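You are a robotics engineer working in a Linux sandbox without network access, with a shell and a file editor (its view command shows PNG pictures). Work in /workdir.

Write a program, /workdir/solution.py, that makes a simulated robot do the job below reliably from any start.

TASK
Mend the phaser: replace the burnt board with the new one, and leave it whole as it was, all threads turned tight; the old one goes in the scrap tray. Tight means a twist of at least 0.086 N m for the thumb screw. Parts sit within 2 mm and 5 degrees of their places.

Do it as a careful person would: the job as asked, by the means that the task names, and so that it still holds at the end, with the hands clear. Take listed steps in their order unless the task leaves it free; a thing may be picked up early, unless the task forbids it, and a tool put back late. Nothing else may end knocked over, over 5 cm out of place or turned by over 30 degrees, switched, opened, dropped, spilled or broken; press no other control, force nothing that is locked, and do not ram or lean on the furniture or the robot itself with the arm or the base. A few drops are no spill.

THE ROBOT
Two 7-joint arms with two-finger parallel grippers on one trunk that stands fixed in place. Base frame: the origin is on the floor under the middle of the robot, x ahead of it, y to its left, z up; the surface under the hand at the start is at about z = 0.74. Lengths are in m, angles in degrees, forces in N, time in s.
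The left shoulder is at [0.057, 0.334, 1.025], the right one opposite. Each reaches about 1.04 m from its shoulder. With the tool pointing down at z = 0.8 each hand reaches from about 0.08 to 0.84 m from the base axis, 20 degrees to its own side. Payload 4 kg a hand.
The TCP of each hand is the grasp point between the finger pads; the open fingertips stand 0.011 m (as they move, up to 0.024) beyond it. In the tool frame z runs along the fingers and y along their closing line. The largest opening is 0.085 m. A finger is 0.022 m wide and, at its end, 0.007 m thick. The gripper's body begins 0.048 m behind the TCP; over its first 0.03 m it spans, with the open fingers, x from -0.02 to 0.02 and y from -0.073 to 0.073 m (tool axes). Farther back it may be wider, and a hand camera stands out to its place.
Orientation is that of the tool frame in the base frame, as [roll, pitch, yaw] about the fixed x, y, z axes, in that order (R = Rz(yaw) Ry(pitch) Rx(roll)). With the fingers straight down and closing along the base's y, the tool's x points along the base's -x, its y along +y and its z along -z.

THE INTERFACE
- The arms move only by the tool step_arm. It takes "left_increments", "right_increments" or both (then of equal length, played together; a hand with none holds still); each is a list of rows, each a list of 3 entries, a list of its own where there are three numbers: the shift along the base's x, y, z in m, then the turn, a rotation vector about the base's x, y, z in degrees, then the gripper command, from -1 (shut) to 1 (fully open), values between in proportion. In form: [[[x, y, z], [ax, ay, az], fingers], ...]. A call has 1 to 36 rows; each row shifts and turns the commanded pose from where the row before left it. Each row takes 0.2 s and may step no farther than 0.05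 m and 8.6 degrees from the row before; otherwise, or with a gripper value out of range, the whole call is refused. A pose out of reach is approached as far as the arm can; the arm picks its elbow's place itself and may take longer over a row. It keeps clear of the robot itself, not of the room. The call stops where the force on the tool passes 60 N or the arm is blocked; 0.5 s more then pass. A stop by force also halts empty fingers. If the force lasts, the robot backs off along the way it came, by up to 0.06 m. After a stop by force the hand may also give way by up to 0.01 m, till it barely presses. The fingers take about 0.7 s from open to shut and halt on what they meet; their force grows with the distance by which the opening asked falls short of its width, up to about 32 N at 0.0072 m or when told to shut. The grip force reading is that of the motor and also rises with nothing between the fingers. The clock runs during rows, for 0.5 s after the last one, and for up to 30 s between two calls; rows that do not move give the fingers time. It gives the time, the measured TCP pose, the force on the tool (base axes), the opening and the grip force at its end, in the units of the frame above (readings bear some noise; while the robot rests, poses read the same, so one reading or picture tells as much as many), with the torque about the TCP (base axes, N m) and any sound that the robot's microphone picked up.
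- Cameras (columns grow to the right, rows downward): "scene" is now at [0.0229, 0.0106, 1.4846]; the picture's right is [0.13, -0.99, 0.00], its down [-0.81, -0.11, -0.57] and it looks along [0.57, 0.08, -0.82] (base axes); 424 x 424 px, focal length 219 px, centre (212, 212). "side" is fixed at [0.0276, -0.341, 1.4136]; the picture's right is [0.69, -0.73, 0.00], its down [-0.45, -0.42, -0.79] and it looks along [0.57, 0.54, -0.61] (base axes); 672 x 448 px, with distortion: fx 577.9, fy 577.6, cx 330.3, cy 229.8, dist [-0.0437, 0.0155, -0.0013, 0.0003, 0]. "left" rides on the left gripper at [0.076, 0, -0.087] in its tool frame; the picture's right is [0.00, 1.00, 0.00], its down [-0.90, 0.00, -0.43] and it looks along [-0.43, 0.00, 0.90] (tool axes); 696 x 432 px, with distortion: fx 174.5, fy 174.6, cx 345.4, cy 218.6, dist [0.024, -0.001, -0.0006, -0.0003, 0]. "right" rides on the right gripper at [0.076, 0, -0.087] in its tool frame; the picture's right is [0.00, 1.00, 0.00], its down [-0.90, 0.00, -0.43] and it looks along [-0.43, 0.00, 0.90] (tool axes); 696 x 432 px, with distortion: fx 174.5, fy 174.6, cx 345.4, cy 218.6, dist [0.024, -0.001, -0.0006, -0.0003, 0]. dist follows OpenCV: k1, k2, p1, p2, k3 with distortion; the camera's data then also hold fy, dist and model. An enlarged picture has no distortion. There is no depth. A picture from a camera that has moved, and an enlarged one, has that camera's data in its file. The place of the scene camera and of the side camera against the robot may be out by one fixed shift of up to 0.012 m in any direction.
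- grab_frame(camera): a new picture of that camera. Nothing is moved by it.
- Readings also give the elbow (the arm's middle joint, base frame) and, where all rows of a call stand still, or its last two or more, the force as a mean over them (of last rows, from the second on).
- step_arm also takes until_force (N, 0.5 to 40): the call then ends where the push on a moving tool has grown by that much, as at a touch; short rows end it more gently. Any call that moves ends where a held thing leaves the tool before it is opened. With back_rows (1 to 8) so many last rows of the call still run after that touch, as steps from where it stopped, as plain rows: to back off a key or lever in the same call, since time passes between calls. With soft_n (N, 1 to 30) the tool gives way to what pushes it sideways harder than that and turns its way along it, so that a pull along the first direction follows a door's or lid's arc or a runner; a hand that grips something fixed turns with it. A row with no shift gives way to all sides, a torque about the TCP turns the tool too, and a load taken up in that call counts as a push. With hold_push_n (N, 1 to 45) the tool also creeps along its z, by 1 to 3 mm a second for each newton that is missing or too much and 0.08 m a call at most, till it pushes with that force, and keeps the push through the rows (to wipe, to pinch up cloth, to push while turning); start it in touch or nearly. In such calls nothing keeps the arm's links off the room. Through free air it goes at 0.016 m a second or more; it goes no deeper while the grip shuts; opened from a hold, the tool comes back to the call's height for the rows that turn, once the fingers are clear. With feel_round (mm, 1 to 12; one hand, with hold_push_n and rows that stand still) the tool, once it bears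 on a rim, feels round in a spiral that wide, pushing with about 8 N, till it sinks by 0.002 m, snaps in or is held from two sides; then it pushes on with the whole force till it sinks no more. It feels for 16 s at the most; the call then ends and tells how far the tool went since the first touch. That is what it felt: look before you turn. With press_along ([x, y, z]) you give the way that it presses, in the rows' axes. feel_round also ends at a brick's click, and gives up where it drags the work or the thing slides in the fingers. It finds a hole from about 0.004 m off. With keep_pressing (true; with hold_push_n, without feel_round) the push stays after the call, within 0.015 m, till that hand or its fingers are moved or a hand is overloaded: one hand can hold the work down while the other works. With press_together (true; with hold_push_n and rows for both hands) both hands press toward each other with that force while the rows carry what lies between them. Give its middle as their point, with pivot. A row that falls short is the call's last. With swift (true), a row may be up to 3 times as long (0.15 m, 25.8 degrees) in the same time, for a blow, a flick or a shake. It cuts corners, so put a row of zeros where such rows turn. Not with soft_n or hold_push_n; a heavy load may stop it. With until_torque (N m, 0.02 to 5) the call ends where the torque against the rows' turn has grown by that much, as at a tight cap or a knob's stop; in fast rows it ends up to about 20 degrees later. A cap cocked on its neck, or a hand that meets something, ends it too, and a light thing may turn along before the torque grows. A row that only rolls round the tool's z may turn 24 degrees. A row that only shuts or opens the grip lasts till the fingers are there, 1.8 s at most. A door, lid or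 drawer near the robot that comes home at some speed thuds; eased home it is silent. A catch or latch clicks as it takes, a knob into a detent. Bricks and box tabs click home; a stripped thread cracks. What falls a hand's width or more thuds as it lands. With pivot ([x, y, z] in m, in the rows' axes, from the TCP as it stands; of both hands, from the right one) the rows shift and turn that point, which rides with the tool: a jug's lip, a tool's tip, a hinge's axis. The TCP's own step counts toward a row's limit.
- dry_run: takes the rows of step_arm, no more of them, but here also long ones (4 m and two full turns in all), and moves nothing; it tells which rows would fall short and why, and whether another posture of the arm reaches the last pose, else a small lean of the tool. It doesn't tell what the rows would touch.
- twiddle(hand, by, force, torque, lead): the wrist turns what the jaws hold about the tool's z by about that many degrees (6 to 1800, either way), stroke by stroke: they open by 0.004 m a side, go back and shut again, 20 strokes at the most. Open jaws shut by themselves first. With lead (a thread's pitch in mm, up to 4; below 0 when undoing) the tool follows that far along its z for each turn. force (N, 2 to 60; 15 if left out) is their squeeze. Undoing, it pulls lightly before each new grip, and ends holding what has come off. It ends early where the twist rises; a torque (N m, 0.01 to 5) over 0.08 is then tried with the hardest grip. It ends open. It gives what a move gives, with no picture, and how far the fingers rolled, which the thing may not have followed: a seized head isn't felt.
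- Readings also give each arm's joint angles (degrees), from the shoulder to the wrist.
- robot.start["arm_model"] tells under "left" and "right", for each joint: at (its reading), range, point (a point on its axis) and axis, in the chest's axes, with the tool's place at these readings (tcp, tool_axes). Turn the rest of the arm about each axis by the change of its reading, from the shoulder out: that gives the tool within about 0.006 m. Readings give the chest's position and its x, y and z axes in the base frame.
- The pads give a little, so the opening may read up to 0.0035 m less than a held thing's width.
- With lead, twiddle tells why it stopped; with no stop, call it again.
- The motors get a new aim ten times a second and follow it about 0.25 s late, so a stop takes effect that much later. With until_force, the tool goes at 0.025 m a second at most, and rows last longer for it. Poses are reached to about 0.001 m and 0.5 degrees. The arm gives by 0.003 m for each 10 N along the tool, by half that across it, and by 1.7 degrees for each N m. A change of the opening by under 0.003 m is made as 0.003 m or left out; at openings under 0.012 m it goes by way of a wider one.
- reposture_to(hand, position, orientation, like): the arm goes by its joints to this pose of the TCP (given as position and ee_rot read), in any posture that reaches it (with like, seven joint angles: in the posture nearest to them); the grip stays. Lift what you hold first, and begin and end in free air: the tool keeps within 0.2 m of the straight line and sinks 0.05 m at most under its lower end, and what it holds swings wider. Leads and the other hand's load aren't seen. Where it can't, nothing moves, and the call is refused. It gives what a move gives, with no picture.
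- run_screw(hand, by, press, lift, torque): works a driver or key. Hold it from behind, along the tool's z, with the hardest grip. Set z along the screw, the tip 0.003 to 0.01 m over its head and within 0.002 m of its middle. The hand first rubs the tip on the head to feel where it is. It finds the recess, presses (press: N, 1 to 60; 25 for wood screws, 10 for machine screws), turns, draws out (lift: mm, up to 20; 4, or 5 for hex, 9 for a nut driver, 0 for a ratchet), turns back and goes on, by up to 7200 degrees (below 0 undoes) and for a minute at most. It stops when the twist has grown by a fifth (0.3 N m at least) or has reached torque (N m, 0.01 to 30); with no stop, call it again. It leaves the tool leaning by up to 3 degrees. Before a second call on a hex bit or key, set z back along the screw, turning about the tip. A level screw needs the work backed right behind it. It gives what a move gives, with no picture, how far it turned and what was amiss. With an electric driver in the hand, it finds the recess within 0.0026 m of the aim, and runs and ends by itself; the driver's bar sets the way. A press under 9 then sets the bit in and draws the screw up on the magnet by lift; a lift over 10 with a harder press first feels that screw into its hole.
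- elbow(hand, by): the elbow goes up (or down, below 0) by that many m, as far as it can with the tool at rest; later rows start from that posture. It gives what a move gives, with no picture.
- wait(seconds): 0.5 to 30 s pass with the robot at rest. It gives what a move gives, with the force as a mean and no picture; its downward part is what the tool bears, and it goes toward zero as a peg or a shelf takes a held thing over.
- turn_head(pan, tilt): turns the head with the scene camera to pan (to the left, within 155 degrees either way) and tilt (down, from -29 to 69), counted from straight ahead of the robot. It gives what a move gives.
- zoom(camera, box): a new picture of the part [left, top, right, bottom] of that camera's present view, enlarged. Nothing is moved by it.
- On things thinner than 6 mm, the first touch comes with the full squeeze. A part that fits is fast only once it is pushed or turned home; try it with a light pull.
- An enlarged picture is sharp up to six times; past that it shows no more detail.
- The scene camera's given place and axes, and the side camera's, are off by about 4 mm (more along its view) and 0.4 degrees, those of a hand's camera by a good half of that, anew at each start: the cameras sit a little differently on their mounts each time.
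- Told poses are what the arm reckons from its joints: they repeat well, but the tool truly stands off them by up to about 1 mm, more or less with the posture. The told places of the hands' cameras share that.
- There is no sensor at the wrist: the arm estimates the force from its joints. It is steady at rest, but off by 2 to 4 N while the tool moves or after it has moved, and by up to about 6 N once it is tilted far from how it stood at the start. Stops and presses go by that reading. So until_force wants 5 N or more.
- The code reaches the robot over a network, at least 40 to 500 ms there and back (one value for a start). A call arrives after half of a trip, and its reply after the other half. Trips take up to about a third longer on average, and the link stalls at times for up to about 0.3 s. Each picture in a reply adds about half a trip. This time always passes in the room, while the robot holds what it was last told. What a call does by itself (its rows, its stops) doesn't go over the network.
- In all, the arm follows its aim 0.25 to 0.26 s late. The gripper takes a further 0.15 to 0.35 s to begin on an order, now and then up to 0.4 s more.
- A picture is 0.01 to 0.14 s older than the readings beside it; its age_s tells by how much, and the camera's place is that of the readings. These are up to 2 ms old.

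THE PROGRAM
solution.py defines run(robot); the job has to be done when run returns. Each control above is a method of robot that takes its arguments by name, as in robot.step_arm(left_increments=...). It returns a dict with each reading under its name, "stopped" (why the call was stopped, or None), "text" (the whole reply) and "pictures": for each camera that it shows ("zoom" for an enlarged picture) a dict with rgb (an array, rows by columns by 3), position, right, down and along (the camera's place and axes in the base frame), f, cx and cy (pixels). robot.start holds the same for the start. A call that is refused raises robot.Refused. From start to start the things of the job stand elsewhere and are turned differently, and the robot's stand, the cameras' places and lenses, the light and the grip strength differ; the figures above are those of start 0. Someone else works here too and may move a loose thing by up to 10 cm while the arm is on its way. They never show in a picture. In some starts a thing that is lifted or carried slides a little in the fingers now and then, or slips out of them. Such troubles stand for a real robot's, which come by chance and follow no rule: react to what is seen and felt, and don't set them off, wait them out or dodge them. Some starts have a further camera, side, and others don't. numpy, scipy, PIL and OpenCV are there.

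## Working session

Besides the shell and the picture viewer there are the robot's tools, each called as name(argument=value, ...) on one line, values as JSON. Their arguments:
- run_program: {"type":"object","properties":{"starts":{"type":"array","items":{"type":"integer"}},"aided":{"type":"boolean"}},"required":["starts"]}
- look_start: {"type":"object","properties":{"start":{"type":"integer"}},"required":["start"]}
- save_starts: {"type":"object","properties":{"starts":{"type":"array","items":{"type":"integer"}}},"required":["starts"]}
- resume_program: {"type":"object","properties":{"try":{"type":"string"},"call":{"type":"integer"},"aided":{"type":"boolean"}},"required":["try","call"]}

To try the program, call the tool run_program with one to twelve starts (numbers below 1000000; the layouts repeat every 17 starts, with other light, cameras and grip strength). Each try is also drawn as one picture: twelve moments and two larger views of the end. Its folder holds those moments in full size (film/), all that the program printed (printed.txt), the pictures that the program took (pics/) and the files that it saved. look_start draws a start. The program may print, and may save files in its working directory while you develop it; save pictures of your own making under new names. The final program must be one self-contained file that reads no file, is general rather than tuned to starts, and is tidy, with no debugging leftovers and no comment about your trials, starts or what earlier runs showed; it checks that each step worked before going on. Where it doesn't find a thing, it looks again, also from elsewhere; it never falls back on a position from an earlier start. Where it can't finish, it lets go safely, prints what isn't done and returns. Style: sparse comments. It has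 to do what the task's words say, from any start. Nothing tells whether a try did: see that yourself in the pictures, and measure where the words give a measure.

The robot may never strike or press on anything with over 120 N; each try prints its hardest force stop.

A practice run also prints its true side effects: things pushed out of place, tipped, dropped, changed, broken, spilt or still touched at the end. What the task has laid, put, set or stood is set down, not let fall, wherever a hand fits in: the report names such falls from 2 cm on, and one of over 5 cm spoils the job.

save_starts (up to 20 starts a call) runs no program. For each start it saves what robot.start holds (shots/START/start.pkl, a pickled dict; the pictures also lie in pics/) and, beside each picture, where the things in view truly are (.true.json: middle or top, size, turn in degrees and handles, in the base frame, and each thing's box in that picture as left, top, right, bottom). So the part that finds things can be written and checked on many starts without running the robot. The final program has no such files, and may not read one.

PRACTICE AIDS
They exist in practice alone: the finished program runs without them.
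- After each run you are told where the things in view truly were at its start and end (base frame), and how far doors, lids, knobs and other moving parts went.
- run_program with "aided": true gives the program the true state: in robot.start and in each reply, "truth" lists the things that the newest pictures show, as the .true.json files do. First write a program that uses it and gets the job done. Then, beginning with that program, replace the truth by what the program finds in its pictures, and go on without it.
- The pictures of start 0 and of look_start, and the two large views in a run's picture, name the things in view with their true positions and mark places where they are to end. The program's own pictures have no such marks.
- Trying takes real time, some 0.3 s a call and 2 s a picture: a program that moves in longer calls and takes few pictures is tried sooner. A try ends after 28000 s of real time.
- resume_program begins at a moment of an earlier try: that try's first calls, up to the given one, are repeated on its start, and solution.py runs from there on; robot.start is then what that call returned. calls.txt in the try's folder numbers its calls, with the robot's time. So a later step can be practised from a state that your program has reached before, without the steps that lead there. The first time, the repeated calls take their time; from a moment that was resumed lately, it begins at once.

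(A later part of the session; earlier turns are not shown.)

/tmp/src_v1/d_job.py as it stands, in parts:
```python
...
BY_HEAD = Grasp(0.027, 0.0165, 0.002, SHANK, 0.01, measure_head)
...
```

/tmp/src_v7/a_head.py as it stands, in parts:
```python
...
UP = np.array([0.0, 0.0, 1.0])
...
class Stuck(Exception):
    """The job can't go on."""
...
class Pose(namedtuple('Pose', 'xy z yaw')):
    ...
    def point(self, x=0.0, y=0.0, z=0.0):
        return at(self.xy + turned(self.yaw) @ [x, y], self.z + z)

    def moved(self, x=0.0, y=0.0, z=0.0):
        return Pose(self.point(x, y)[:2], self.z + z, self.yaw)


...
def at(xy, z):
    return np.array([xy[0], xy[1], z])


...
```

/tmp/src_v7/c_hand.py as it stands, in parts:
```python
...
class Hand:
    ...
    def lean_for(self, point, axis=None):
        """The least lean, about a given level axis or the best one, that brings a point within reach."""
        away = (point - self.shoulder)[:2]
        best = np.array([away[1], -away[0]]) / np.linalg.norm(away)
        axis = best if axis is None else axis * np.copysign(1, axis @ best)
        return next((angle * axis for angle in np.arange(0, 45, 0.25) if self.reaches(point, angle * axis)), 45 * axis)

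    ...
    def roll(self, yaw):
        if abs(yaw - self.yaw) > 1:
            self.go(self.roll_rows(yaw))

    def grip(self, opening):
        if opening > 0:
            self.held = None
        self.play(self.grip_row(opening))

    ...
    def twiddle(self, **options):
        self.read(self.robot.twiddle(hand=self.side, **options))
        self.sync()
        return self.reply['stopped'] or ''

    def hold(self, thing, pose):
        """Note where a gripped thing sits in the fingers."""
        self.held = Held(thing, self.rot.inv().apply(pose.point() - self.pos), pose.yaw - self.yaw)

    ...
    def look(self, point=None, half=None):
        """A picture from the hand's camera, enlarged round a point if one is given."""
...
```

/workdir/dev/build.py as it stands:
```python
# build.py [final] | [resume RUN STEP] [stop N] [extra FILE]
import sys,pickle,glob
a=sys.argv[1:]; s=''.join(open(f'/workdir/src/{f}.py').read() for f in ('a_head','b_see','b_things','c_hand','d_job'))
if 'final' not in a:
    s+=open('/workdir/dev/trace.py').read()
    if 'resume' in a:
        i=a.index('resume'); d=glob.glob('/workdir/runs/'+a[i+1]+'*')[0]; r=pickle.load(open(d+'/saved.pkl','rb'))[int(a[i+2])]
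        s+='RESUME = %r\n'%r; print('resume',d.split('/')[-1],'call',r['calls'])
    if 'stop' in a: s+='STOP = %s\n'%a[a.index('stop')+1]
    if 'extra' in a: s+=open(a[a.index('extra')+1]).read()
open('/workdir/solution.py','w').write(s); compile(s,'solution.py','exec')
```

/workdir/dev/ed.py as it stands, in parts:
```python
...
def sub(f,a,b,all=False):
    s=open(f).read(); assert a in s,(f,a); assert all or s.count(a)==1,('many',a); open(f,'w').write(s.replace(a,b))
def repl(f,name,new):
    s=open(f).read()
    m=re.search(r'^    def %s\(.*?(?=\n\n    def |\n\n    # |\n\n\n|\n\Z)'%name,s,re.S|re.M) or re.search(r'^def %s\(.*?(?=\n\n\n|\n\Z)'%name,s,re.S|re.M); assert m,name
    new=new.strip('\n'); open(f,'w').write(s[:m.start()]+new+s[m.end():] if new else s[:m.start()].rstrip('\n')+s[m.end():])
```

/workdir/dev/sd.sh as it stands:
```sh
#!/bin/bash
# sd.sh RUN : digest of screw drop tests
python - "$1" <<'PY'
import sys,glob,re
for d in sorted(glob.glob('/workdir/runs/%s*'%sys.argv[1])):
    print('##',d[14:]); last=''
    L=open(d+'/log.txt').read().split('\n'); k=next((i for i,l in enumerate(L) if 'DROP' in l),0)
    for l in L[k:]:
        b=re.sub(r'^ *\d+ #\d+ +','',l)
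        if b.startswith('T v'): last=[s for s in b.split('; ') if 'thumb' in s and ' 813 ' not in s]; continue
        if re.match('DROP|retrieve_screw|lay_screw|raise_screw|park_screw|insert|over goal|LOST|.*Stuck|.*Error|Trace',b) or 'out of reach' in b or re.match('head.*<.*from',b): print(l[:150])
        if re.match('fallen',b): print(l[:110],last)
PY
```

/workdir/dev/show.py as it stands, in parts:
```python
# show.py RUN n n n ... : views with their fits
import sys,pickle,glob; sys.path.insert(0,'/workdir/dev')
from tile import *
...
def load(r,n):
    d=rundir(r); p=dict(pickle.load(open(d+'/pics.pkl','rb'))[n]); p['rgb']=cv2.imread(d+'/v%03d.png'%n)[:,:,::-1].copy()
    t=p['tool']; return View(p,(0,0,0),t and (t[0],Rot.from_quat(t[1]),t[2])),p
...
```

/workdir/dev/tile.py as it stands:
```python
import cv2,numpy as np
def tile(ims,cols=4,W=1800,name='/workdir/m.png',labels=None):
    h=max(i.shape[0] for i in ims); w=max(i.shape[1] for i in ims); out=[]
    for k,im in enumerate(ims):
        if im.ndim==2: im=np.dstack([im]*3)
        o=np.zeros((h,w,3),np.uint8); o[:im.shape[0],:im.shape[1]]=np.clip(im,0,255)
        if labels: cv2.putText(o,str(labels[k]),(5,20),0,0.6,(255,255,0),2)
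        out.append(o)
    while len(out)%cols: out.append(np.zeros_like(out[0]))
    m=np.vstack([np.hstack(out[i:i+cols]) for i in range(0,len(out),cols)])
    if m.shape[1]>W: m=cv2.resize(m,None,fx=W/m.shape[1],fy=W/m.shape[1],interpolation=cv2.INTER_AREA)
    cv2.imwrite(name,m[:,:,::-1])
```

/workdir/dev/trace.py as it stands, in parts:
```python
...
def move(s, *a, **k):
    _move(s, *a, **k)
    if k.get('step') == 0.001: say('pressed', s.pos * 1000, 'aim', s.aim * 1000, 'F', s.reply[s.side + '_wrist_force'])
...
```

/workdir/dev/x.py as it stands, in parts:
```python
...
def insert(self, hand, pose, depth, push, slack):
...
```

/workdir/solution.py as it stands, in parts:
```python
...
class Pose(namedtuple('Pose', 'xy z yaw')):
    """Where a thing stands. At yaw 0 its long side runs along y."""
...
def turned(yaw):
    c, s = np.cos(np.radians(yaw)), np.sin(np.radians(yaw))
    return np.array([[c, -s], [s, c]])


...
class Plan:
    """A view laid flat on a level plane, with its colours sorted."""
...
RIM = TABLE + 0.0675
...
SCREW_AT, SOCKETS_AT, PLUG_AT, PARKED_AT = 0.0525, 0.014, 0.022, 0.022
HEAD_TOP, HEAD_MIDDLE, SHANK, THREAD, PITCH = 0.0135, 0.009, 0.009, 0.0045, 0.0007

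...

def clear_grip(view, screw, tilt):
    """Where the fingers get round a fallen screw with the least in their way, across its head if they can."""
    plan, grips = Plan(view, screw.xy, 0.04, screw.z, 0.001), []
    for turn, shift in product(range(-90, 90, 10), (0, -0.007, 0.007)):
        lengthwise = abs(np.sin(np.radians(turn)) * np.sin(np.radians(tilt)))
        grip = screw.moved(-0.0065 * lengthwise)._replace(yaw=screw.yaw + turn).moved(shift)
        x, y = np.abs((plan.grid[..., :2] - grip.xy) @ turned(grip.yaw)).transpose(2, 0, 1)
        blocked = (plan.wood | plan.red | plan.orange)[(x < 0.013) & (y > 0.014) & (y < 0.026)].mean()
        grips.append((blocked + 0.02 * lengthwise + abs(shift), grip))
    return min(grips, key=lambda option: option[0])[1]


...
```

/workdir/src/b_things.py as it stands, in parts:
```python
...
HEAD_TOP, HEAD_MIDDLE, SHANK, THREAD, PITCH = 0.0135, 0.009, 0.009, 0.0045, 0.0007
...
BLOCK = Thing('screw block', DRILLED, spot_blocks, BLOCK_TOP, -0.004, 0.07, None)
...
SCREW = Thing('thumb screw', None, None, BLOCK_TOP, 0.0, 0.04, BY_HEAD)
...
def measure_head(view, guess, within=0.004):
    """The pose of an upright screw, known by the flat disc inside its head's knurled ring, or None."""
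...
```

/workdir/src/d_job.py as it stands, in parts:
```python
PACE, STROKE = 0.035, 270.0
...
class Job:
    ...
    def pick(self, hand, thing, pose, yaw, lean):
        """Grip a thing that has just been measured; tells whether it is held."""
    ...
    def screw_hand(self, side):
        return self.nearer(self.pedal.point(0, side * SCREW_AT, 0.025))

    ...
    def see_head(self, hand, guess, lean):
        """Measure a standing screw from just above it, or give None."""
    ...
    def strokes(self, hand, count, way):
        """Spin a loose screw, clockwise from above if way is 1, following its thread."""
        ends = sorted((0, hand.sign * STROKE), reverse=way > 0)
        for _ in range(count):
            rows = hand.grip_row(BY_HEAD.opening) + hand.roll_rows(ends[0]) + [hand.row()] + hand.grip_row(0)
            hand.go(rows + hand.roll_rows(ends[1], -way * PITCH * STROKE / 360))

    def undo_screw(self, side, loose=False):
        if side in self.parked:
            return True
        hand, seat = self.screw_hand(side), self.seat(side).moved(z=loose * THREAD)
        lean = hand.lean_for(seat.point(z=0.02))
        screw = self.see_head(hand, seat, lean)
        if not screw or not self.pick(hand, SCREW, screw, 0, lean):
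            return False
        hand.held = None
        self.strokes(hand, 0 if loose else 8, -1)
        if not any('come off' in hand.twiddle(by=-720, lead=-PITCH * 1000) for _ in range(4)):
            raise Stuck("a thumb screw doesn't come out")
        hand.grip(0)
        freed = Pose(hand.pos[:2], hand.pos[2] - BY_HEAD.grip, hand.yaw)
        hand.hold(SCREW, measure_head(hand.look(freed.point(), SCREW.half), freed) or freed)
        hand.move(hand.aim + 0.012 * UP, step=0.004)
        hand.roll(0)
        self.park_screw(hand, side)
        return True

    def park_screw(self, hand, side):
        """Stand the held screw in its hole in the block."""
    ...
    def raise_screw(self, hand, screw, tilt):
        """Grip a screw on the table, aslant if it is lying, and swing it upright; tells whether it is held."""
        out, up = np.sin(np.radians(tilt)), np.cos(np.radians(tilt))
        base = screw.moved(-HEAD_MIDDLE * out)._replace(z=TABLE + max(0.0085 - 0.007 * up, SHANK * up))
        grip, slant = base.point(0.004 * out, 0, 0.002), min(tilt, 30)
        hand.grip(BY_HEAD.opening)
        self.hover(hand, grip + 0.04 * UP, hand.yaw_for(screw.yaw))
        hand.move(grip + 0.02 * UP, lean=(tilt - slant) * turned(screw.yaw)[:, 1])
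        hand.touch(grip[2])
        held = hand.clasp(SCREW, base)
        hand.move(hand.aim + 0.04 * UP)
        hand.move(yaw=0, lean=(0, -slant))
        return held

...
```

View /workdir/m.png

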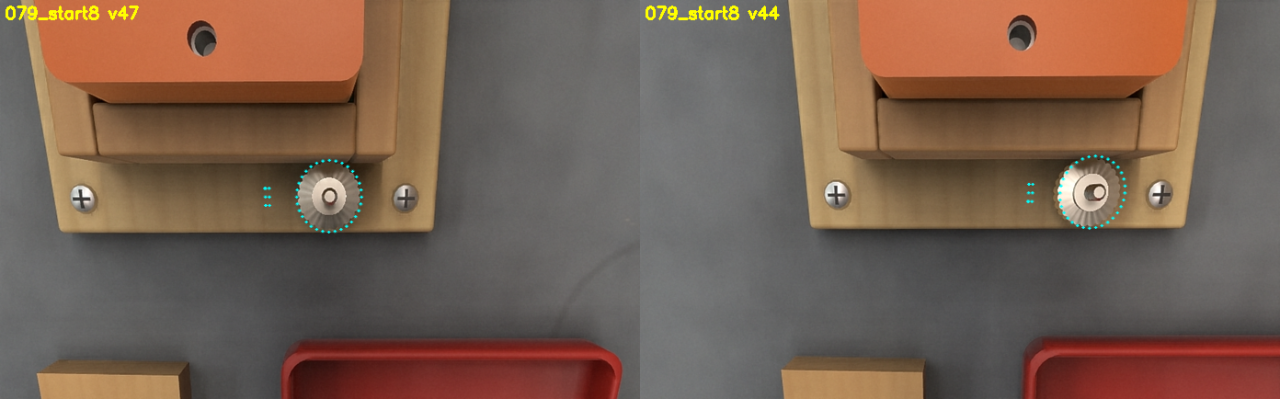

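```bash
cd /workdir && cat dev/ed.py && python - <<'E'
import sys; sys.path.insert(0,'/workdir/dev')
from ed import *
sub(T,'''def clear_grip(view, screw, tilt):
    """Where the fingers get round a fallen screw with the least in their way, across its head if they can."""
    plan, grips = Plan(view, screw.xy, 0.04, screw.z, 0.001), []
''','''def clear_grip(view, screw, tilt, pedal):
    """Where the fingers get round a fallen screw with the least in their way, across its head if they can."""
    plan, grips = Plan(view, screw.xy, 0.04, screw.z, 0.001), []
    walls = (np.abs((plan.grid[..., :2] - pedal.xy) @ turned(pedal.yaw)) < JIG).all(-1)
    clutter = (plan.wood | plan.red | plan.orange) + 10 * walls
''')
sub(T,'''        blocked = (plan.wood | plan.red | plan.orange)[(x < 0.013)''','''        blocked = clutter[(x < 0.013)''')
sub(T,'''HEAD_TOP, HEAD_MIDDLE, SHANK''','''JIG = (0.042, 0.072)  # from the pedal's middle to the outside of the jig's walls
HEAD_TOP, HEAD_MIDDLE, SHANK''')
sub(J,'clear_grip(view, screw, tilt)','clear_grip(view, screw, tilt, self.pedal)')
E
python - <<'E'
import sys; sys.path.insert(0,'/workdir/dev')
from show import *
v,p=load('079_start8',47)
print(clear_grip(v,Pose(np.array([.5733,-.1884]),.77,0),180,Pose(np.array([.55,-.11]),RIM,0)))
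E
(echo "SDROPS=[(0.8,0),(0.6,0.01),(0.5,-0.02)]"; cat dev/x_sdrop.py) > /tmp/x.py; python dev/build.py resume 076_start8 2 extra /tmp/x.py; grep -n "SDROPS=" runs/079_start8/solution.py
```

```text
import re
A,S,T,H,J=['/workdir/src/%s.py'%f for f in ('a_head','b_see','b_things','c_hand','d_job')]
def sub(f,a,b,all=False):
    s=open(f).read(); assert a in s,(f,a); assert all or s.count(a)==1,('many',a); open(f,'w').write(s.replace(a,b))
def repl(f,name,new):
    s=open(f).read()
    m=re.search(r'^    def %s\(.*?(?=\n\n    def |\n\n    # |\n\n\n|\n\Z)'%name,s,re.S|re.M) or re.search(r'^def %s\(.*?(?=\n\n\n|\n\Z)'%name,s,re.S|re.M); assert m,name
    new=new.strip('\n'); open(f,'w').write(s[:m.start()]+new+s[m.end():] if new else s[:m.start()].rstrip('\n')+s[m.end():])
Pose(xy=array([ 0.57, -0.2 ]), z=0.77, yaw=-90)
resume 076_start8 call 74
1551:SDROPS=[(0.5,0),(0.1,0.003),(0.8,0),(0.65,0.0)]
```

```bash
cd /workdir && (echo "SDROPS=[(0.8,0),(1.0,0),(0,0),(0.65,0),(0.9,0.01)]"; cat dev/x_sdrop.py) > /tmp/x.py; python dev/build.py resume 076_start8 2 extra /tmp/x.py
```

```text
resume 076_start8 call 74
```

resume_program(try="076_start8", call=74, aided=true)

```text
start 8: the program ran to its end; ended at 704 s after 154 calls; force stops 0; side effects: none; picture: runs/080_start8/film.png
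truly, at the start (base frame, m): back plate middle [0.55, -0.11, 0.813], turned -90.0 degrees; new board middle [0.425, -0.056, 0.752], turned 94.0 degrees; thumb screw middle [0.55, -0.057, 0.813], turned -90.0 degrees; thumb screw middle [0.55, -0.162, 0.813], turned -90.0 degrees; scrap top [0.612, -0.293, 0.744], turned -90.0 degrees; screw block middle [0.505, -0.28, 0.749], turned -90.0 degrees; pole piece middle [0.532, -0.396, 0.759], turned -90.0 degrees; pole piece middle [0.568, -0.396, 0.759], turned -90.0 degrees; pole piece middle [0.532, -0.428, 0.759], turned -90.0 degrees; phaser pedal middle [0.55, -0.11, 0.783], turned -90.0 degrees; pole piece middle [0.568, -0.428, 0.759], turned -90.0 degrees; scrap tray middle [0.612, -0.293, 0.751], turned -90.0 degrees; pole piece middle [0.532, -0.46, 0.759], turned -90.0 degrees; pole block middle [0.55, -0.444, 0.748], turned -90.0 degrees; pole piece middle [0.568, -0.46, 0.759], turned -90.0 degrees; pole piece middle [0.532, -0.492, 0.759], turned -90.0 degrees
truly, at the end (base frame, m): back plate middle [0.55, -0.11, 0.813], turned -89.0 degrees; new board middle [0.425, -0.056, 0.752], turned 94.0 degrees; thumb screw middle [0.55, -0.057, 0.813], turned -89.0 degrees; thumb screw middle [0.551, -0.162, 0.818], turned -45.0 degrees; scrap top [0.612, -0.293, 0.744], turned -90.0 degrees; ukulele neck middle [0.41, 0.498, 0.767], turned -90.0 degrees; bush nut middle [0.495, 0.349, 0.752], turned -39.0 degrees; bush nut middle [0.495, 0.391, 0.752], turned -56.0 degrees; neck stand middle [0.41, 0.482, 0.748], turned -90.0 degrees; bush nut middle [0.495, 0.433, 0.752], turned -73.0 degrees; bone top nut middle [0.515, 0.301, 0.753], turned 0.0 degrees; bush washer middle [0.533, 0.349, 0.757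], turned -90.0 degrees; bush washer middle [0.533, 0.391, 0.757], turned -90.0 degrees; screw block middle [0.505, -0.284, 0.749], turned -90.0 degrees; fittings board middle [0.515, 0.385, 0.748], turned -90.0 degrees; pole piece middle [0.532, -0.428, 0.759], turned -90.0 degrees
Stopped: a thumb screw doesn't come out. Not done: t.
ran through at 704 s
```

```bash
cd /workdir; dev/sd.sh 080 | cut -c1-200
```

```text
## 080_start8
  203 #94  DROP 0.8 0
  207 #97  retrieve_screw  -1
  227 #119    fallen v10 (13.435824 <549.0 -213.0 770.0 y0.0> 180) ['thumb 551 -215 751 y38 t180']
  232 #121    fallen v11 (13.618412 <549.9 -214.8 770.0 y0.0> 180) ['thumb 551 -215 751 y38 t180']
  232 #121   lay_screw  R <549.9 -214.8 770.0 y-90.0> <549.9 -214.8 770.0 y0.0> 180 <399.6 -187.7 749.0 y-90.0>
  264 #136    fallen v12 (16.636427 <397.5 -194.0 749.0 y88.0> 90) ['thumb 398 -200 748 y88 t90']
  268 #138    fallen v13 (17.82387 <397.8 -194.0 749.0 y88.0> 90) ['thumb 398 -200 748 y88 t90']
  268 #138   lay_screw  R <397.8 -194.0 749.0 y88.0> <397.8 -194.0 749.0 y88.0> 90 <399.6 -187.7 749.0 y-90.0>
  302 #155    fallen v14 (15.686663 <399.3 -188.0 749.0 y272.0> 90) ['thumb 399 -181 748 y-90 t90']
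  307 #157    fallen v15 (15.85733 <399.3 -188.0 749.0 y272.0> 90) ['thumb 399 -181 748 y-90 t90']
  307 #157   raise_screw  R <399.3 -188.0 749.0 y272.0> 90
  325 #164    * r {} [ 391.4 -186.8  788.9] [163.0, 20.2, 161.3] F [-1.0, -1.8, -0.2] w 0.0163 right hand out of reach, approached as far as the arm c
  325 #164   park_screw  R -1
  327 #167    insert  R <505.3 -301.9 758.0 y0.0> 0.009 0.0045
  336 #174     over goal thum 9.6
  344 #181     over goal thum 3.8
  354 #190   head v19 <504.7 -306.1 758.0 y0.0> from <505.6 -306.0 758.0 y0.0>
  358 #194   head v20 <504.3 -306.0 758.0 y0.0> from <504.7 -306.1 758.0 y0.0>
  367 #201  DROP 1.0 0
  370 #204  retrieve_screw  -1
  378 #214     head v24 <549.9 -162.6 816.0 y0.0> from <549.7 -162.2 816.0 y0.0>
  695 #223  <run_path>.Stuck: a thumb screw doesn't come out
  695 #223  <run_path>.Stuck: a thumb screw doesn't come out
```

```bash
cd /workdir && grep -n -A24 "raise_screw" runs/080_start8/log.txt | cut -c1-420 | head -50; python dev/show.py c3 080_start8 15 16 17
```

```text
65:  307 #157   raise_screw  R <399.3 -188.0 749.0 y272.0> 90
66-  318 #161    * r {'until_force': 6} [ 399.7 -203.3  738.7] [179.7, -59.9, 92.3] F [0.2, -4.2, 0.8] w 0.0271 
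67-  325 #164    * r {} [ 391.4 -186.8  788.9] [163.0, 20.2, 161.3] F [-1.0, -1.8, -0.2] w 0.0163 right hand out of reach, approached as far as the arm can: row 17 (row 17: joint 4 at its end (1 is at the shoulder); short by 0.003 m and 3.0 degrees)
68-  325 #164   -> True
69-  325 #164   park_screw  R -1
70-  325 #164    carry_to  R screw block -0.022 0 0.045
71-  327 #166        T v16 back 550 -110 813 y0 t0; new 425 -56 752 y184 t0; thumb 550 -58 813 y0 t0; thumb 506 -302 803 y50 t19; screw 505 -280 749 y0 t0
72-  327 #166     spot v16 screw block <505.0 -279.7 758.0 y0.2> 0.04 -> <502.9 -278.8 758.0 y0.0>
73-  327 #166     fit v16 280 <505.2 -279.9 758.0 y0.2> q0.78 from <505.4 -279.8 758.0 y0.0>
74-  327 #166    -> <505.3 -301.9 758.0 y0.0>
75-  327 #166    check_grip  R
76-  327 #167        T v17 back 550 -110 813 y0 t0; new 425 -56 752 y184 t0; thumb 550 -58 813 y0 t0; thumb 505 -302 803 y50 t19; screw 505 -280 749 y0 t0
77-  327 #167     head v17 None from <505.2 -301.6 802.5 y360.0>
78-  327 #167    -> False
79-  327 #167    insert  R <505.3 -301.9 758.0 y0.0> 0.009 0.0045
80-  333 #172     settled [ 0.2 -0.4 -0.1] lean [ 16.3 -20.5] yaw 0.0 J [-56, 64, -73, 126, 94, 40, 106]
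81-  334 #173     * r {'until_force': 6} [ 496.  -309.3  769. ] [163.0, 20.3, 177.3] F [0.4, -0.9, 0.7] w 0.0163 stopped in row 3 (right hand): the force on the tool changed
82-  336 #174     * r {'until_force': 6} [ 496.2 -309.6  768.8] [163.0, 20.2, 177.3] F [0.2, -1.2, 0.4] w 0.0163 stopped in row 3 (right hand): the force on the tool changed
83-  336 #174     over goal thum 9.6
84-  341 #179     settled [ 0.1 -0.2 -0.5] lean [ 16.4 -20.4] yaw 0.3 J [-56, 64, -73, 126, 94, 39, 107]
85-  343 #180     * r {'until_force': 6} [ 496.  -310.3  763. ] [163.0, 20.2, 177.3] F [-0.1, -1.3, 1.1] w 0.0163 stopped in row 7 (right hand): the force on the tool changed
86-  344 #181     * r {'until_force': 6} [ 496.1 -310.4  763. ] [163.0, 20.2, 177.3] F [0.2, -1.1, 0.4] w 0.0163 stopped in row 3 (right hand): the force on the tool changed
87-  344 #181     over goal thum 3.8
88-  344 #181    -> True
89-  346 #183  -> True
```

View /workdir/m.png

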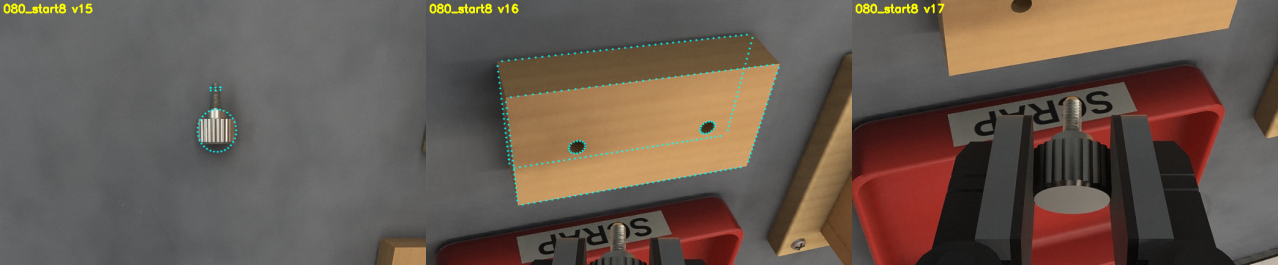

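```bash
cd /workdir && python - <<'E'
import sys; sys.path.insert(0,'/workdir/dev')
from ed import *
repl(J,'undo_screw','''
    def unscrew(self, hand):
        """Turn the gripped screw out of its thread."""
        self.strokes(hand, 8, -1)
        if not any('come off' in hand.twiddle(by=-720, lead=-PITCH * 1000) for _ in range(4)):
            raise Stuck("a thumb screw doesn't come out")
        hand.grip(0)
        freed = Pose(hand.pos[:2], hand.pos[2] - BY_HEAD.grip, hand.yaw)
        hand.hold(SCREW, measure_head(hand.look(freed.point(), SCREW.half), freed) or freed)

    def undo_screw(self, side, loose=False):
        if side in self.parked:
            return True
        hand, seat = self.screw_hand(side), self.seat(side).moved(z=loose * THREAD)
        lean = hand.lean_for(seat.point(z=0.02))
        screw = self.see_head(hand, seat, lean)
        if not screw or not self.pick(hand, SCREW, screw, 0, lean):
            return False
        if not loose:
            self.unscrew(hand)
        hand.move(hand.aim + 0.012 * UP, step=0.004)
        hand.roll(0)
        self.park_screw(hand, side)
        return True
''')
sub(J,"grip, slant = base.point(0.004 * out, 0, 0.002), min(tilt, 30)","grip, slant = base.point(0.004 * out, 0, 0.002), np.clip(tilt, 12, 30)")
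sub(J,'''        hand.move(hand.aim + 0.04 * UP)
        hand.move(yaw=0, lean=(0, -slant))
''','''        hand.move(at(hand.aim, RIM + 0.06))
        hand.move(at(self.seen[BLOCK.name].xy, RIM + 0.06), 0, (0, -slant))
''')
sub(J,'''        ends = sorted((0, hand.sign * STROKE), reverse=way > 0)
''','''        ends, hand.held = sorted((0, hand.sign * STROKE), reverse=way > 0), None
''')
E
grep -n "hand.held = None\|hand.held = " src/d_job.py
(echo "SDROPS=[(0.8,0),(1.0,0),(0,0),(0.65,0),(0.9,0.01)]"; cat dev/x_sdrop.py) > /tmp/x.py; python dev/build.py resume 076_start8 2 extra /tmp/x.py
```

```text
378:        ends, hand.held = sorted((0, hand.sign * STROKE), reverse=way > 0), None
resume 076_start8 call 74
```

resume_program(try="076_start8", call=74, aided=true)

```text
start 8: the program ran to its end; ended at 855 s after 461 calls; force stops 0; side effects: none; picture: runs/081_start8/film.png
truly, at the start (base frame, m): back plate middle [0.55, -0.11, 0.813], turned -90.0 degrees; new board middle [0.425, -0.056, 0.752], turned 94.0 degrees; thumb screw middle [0.55, -0.057, 0.813], turned -90.0 degrees; thumb screw middle [0.55, -0.162, 0.813], turned -90.0 degrees; scrap top [0.612, -0.293, 0.744], turned -90.0 degrees; screw block middle [0.505, -0.28, 0.749], turned -90.0 degrees; pole piece middle [0.532, -0.396, 0.759], turned -90.0 degrees; pole piece middle [0.568, -0.396, 0.759], turned -90.0 degrees; pole piece middle [0.532, -0.428, 0.759], turned -90.0 degrees; phaser pedal middle [0.55, -0.11, 0.783], turned -90.0 degrees; pole piece middle [0.568, -0.428, 0.759], turned -90.0 degrees; scrap tray middle [0.612, -0.293, 0.751], turned -90.0 degrees; pole piece middle [0.532, -0.46, 0.759], turned -90.0 degrees; pole block middle [0.55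, -0.444, 0.748], turned -90.0 degrees; pole piece middle [0.568, -0.46, 0.759], turned -90.0 degrees; pole piece middle [0.532, -0.492, 0.759], turned -90.0 degrees
truly, at the end (base frame, m): back plate middle [0.55, -0.11, 0.813], turned -90.0 degrees; new board middle [0.425, -0.056, 0.752], turned 94.0 degrees; thumb screw middle [0.55, -0.058, 0.813], turned -90.0 degrees; thumb screw middle [0.505, -0.303, 0.759], turned 75.0 degrees; scrap top [0.612, -0.293, 0.744], turned -90.0 degrees; ukulele neck middle [0.41, 0.498, 0.767], turned -90.0 degrees; bush nut middle [0.495, 0.349, 0.752], turned -39.0 degrees; bush nut middle [0.495, 0.391, 0.752], turned -56.0 degrees; neck stand middle [0.41, 0.482, 0.748], turned -90.0 degrees; bush nut middle [0.495, 0.433, 0.752], turned -73.0 degrees; pole piece middle [0.532, -0.396, 0.759], turned -90.0 degrees; bone top nut middle [0.515, 0.301, 0.753], turned 0.0 degrees; bush washer middle [0.533, 0.349, 0.757], turned -90.0 degrees; bush washer middle [0.533, 0.391, 0.757], turned -90.0 degrees; screw block middle [0.505, -0.28, 0.749], turned -90.0 degrees; fittings board middle [0.515, 0.385, 0.748], turned -90.0 degrees
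ran through at 855 s
```

```bash
cd /workdir; dev/sd.sh 081 | cut -c1-200
```

```text
## 081_start8
  202 #93  DROP 0.8 0
  206 #96  retrieve_screw  -1
  226 #118    fallen v10 (11.9843235 <519.2 -215.3 770.0 y0.0> 0) ['thumb 517 -219 751 y6 t180']
  231 #120    fallen v11 (14.499825 <517.1 -218.9 770.0 y0.0> 180) ['thumb 517 -219 751 y6 t180']
  231 #120   lay_screw  R <517.1 -218.9 770.0 y80.0> <517.1 -218.9 770.0 y0.0> 180 <399.6 -187.7 749.0 y-90.0>
  262 #135    fallen v12 (14.894968 <397.5 -195.2 749.0 y88.0> 90) ['thumb 398 -201 748 y90 t90']
  267 #137    fallen v13 (16.606451 <397.8 -195.2 749.0 y88.0> 90) ['thumb 398 -201 748 y90 t90']
  267 #137   lay_screw  R <397.8 -195.2 749.0 y88.0> <397.8 -195.2 749.0 y88.0> 90 <399.6 -187.7 749.0 y-90.0>
  283 #144    LOST in lay_screw (thumb screw <399.3 -192.4 798.0 y25.7>)
  283 #144   LOST in retrieve_screw (thumb screw <399.3 -192.4 798.0 y25.7>)
  283 #144  retrieve_screw  -1
  306 #167    fallen v21 (9.808419 <373.8 -231.7 770.0 y0.0> 90) ['thumb 365 -241 748 y172 t90']
  310 #169    fallen v22 (15.106208 <370.8 -242.8 749.0 y352.0> 90) ['thumb 365 -241 748 y172 t90']
  310 #169   lay_screw  R <370.8 -242.8 749.0 y352.0> <370.8 -242.8 749.0 y352.0> 90 <335.6 -151.7 749.0 y-90.0>
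  341 #186    fallen v23 (16.936687 <334.4 -151.4 749.0 y272.0> 90) ['thumb 335 -145 748 y91 t90']
  346 #188    fallen v24 (16.366812 <334.4 -151.1 749.0 y272.0> 90) ['thumb 335 -145 748 y91 t90']
  346 #188   raise_screw  R <334.4 -151.1 749.0 y272.0> 90
  365 #195   park_screw  R -1
  366 #198     head v26 <507.8 -301.1 803.2 y360.0> from <504.3 -300.9 803.2 y360.0>
  366 #198    insert  R <505.1 -302.5 758.0 y0.0> 0.009 0.0045
  372 #202     over goal thum 3.2
  378 #206  retrieve_screw  -1
  381 #209    head v27 <505.3 -301.9 758.0 y0.0> from <505.1 -302.5 758.0 y0.0>
  389 #216   head v29 <505.4 -302.1 758.0 y0.0> from <504.9 -302.6 758.0 y0.0>
  393 #220   head v30 <505.4 -302.0 758.0 y0.0> from <505.4 -302.1 758.0 y0.0>
  398 #223  DROP 1.0 0
  402 #226  retrieve_screw  -1
  410 #236     head v34 <549.8 -162.8 816.0 y0.0> from <549.7 -162.2 816.0 y0.0>
  420 #245    park_screw  R -1
  422 #248      head v36 <503.9 -302.1 803.3 y0.0> from <504.5 -302.8 803.3 y0.0>
  422 #248     insert  R <504.8 -302.6 758.0 y0.0> 0.009 0.0045
  430 #253      over goal thum -0.8
  440 #262   head v38 <504.4 -302.7 758.0 y0.0> from <504.8 -302.6 758.0 y0.0>
  444 #266   head v39 <504.2 -302.8 758.0 y0.0> from <504.4 -302.7 758.0 y0.0>
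  450 #270  DROP 0 0
  453 #273  retrieve_screw  -1
  471 #295    fallen v47 (13.970438 <504.9 -296.0 770.0 y272.0> 90) ['thumb 505 -290 766 y269 t90']
  476 #297    fallen v48 (14.674208 <504.9 -296.3 770.0 y272.0> 90) ['thumb 505 -290 766 y269 t90']
  476 #297   lay_screw  R <504.9 -296.3 770.0 y272.0> <504.9 -296.3 770.0 y272.0> 90 <399.6 -187.7 749.0 y-90.0>
  505 #313    fallen v49 (16.179634 <399.0 -188.0 749.0 y272.0> 90) ['thumb 400 -182 748 y-89 t90']
  510 #315    fallen v50 (15.88527 <399.0 -188.0 749.0 y272.0> 90) ['thumb 400 -182 748 y-89 t90']
  510 #315   raise_screw  R <399.0 -188.0 749.0 y272.0> 90
  529 #322   park_screw  R -1
  530 #325     head v52 <502.1 -303.4 802.3 y360.0> from <503.7 -303.0 802.3 y360.0>
  530 #325    insert  R <505.3 -302.1 758.0 y0.0> 0.009 0.0045
  538 #330     over goal thum 0.9
  548 #339   head v54 <504.8 -302.2 758.0 y0.0> from <504.9 -302.2 758.0 y0.0>
  552 #343   head v55 <504.7 -302.3 758.0 y0.0> from <504.8 -302.2 758.0 y0.0>
  560 #349  DROP 0.65 0
  564 #352  retrieve_screw  -1
  583 #374    fallen v63 (15.280448 <537.2 -235.7 770.0 y0.0> 180) ['thumb 538 -238 751 y189 t180']
  588 #376    fallen v64 (15.051179 <537.5 -238.4 770.0 y0.0> 180) ['thumb 538 -238 751 y189 t180']
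  588 #376   lay_screw  R <537.5 -238.4 770.0 y10.0> <537.5 -238.4 770.0 y0.0> 180 <399.6 -187.7 749.0 y-90.0>
  624 #393    fallen v65 (15.576578 <400.2 -195.5 749.0 y96.0> 90) ['thumb 402 -201 748 y92 t90']
  629 #395    fallen v66 (16.788605 <399.6 -195.2 749.0 y96.0> 90) ['thumb 402 -201 748 y92 t90']
  629 #395   lay_screw  R <399.6 -195.2 749.0 y96.0> <399.6 -195.2 749.0 y96.0> 90 <399.6 -187.7 749.0 y-90.0>
  662 #411    fallen v67 (16.182072 <399.9 -187.4 749.0 y272.0> 90) ['thumb 400 -181 748 y-90 t90']
  667 #413    fallen v68 (16.01574 <399.9 -187.4 749.0 y272.0> 90) ['thumb 400 -181 748 y-90 t90']
  667 #413   raise_screw  R <399.9 -187.4 749.0 y272.0> 90
  686 #420   park_screw  R -1
  687 #423     head v70 <505.8 -302.2 802.5 y360.0> from <504.9 -301.9 802.5 y360.0>
  687 #423    insert  R <505.2 -302.7 758.0 y0.0> 0.009 0.0045
  697 #430     over goal thum 2.2
  707 #439   head v72 <504.3 -301.8 758.0 y0.0> from <504.7 -302.7 758.0 y0.0>
  710 #443   head v73 <504.1 -301.7 758.0 y0.0> from <504.3 -301.8 758.0 y0.0>
  719 #450  DROP 0.9 0.01
  723 #453  retrieve_screw  -1
  743 #475    fallen v81 (16.995878 <538.1 -209.2 749.0 y144.0> 90) ['thumb 544 -213 748 y-39 t90']
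  748 #477    fallen v82 (16.791162 <537.5 -209.2 749.0 y144.0> 90) ['thumb 544 -213 748 y-39 t90']
  748 #477   lay_screw  R <541.5 -212.1 749.0 y94.0> <537.5 -209.2 749.0 y144.0> 90 <399.6 -187.7 749.0 y-90.0>
  779 #493    fallen v83 (17.870905 <398.4 -183.2 749.0 y232.0> 90) ['thumb 403 -178 748 y54 t90']
  784 #495    fallen v84 (18.726204 <398.4 -183.5 749.0 y232.0> 90) ['thumb 403 -178 748 y54 t90']
  784 #495   lay_screw  R <398.4 -183.5 749.0 y232.0> <398.4 -183.5 749.0 y232.0> 90 <399.6 -187.7 749.0 y-90.0>
  811 #510    fallen v85 (15.489675 <398.1 -187.1 749.0 y272.0> 90) ['thumb 399 -181 748 y89 t90']
  816 #512    fallen v86 (14.506135 <397.2 -187.1 749.0 y272.0> 90) ['thumb 399 -181 748 y89 t90']
  816 #512   raise_screw  R <397.2 -187.1 749.0 y272.0> 90
  836 #519   park_screw  R -1
  837 #522     head v88 <504.4 -303.6 802.9 y360.0> from <504.2 -302.9 802.9 y360.0>
  837 #522    insert  R <504.9 -302.7 758.0 y0.0> 0.009 0.0045
  846 #529     over goal thum 1.2
```

```bash
cd /workdir && python - <<'E'
import sys; sys.path.insert(0,'/workdir/dev')
from ed import *
sub(J,'''        ends, hand.held = sorted((0, hand.sign * STROKE), reverse=way > 0), None
''','''        hand.held = None
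        ends = sorted((0, hand.sign * STROKE), reverse=way > 0)
''')
E
rm -rf /tmp/src_v8; cp -r src /tmp/src_v8; python dev/build.py; cat dev/dg.py; df -h /workdir | tail -1
```

```text
# dg.py RUNPREFIX : digest of a batch
import sys,glob,re
STEPS='look_round|undo_screw|take_plate_off|scrap_burnt_board|fit_new_board|put_plate_on|fit_screw'
for d in sorted(glob.glob('/workdir/runs/%s*'%sys.argv[1]),key=lambda s:(s.split('start')[0],int(s.split('start')[-1]))):
    L=open(d+'/log.txt').read().split('\n'); out=[]; step=-1; n=0; probes=[]; stack=None; tries=0
    for i,l in enumerate(L):
        m=re.search(r'=== STEP (\d+)',l)
        if m: step=int(m.group(1)); n=0
        b=re.sub(r'^ *\d+ #\d+ +','',l)
        if re.match('(%s)\\b'%STEPS,b):
            n+=1
            if n>1: out.append('s%d again'%step)
        if b.startswith('LOST') and not L[i-1].count('LOST'): out.append('s%d %s'%(step,b))
        if re.match('put_back|retrieve|lay_out|find +(?! |pedal)',b): out.append('s%d %s'%(step,b.split()[0]))
        if re.match('probe|insert|plug_in|pick |check_grip',b): stack=b.split()[0]; tries=0; ind=len(l)-len(b)-l.index('#')-len(l[l.index('#'):].split()[0])
        if b.startswith('settled'): tries+=1
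        if stack=='check_grip' and re.match('fit|head',b):
            P=[list(map(float,p.replace('y','').split())) for p in re.findall(r'<([^>]*)>',b)]
            if len(P)==2 and (max(abs(P[0][0]-P[1][0]),abs(P[0][1]-P[1][1]))>1.3 or abs(P[0][3]-P[1][3])>1.5): out.append('s%d slid %s'%(step,[round(a-c,1) for a,c in zip(*P)]))
        if stack and b.startswith('->') and len(l)-len(b)-l.index('#')-len(l[l.index('#'):].split()[0])==ind:
            if stack=='probe': probes.append('%.1f'%(1000*float(b[3:])))
            elif tries>1 or 'False' in b: out.append('s%d %s x%d %s'%(step,stack,tries,b[3:]))
            stack=None
        if re.match(r'(<run_path>\.)?(Stuck|\w+Error|.*Refused)',b): out.append('s%d %s'%(step,l[-70:]))
        if 'out of reach' in l: out.append('s%d SHORT %s'%(step,l[l.index('out of reach')+45:][:110]))
        if b.startswith('over goal back'): probes.append('(%s)'%b.split()[-1])
        if 'UNTWISTED' in l: out.append('s%d %s'%(step,b))
        if 'crack' in l or 'thud' in l: out.append('s%d %s'%(step,'crack' if 'crack' in l else 'thud'))
    print(d.split('/')[-1],'probes',*probes,'|','; '.join(out))
/dev/vda        252G  7.3G   74G   9% /
```

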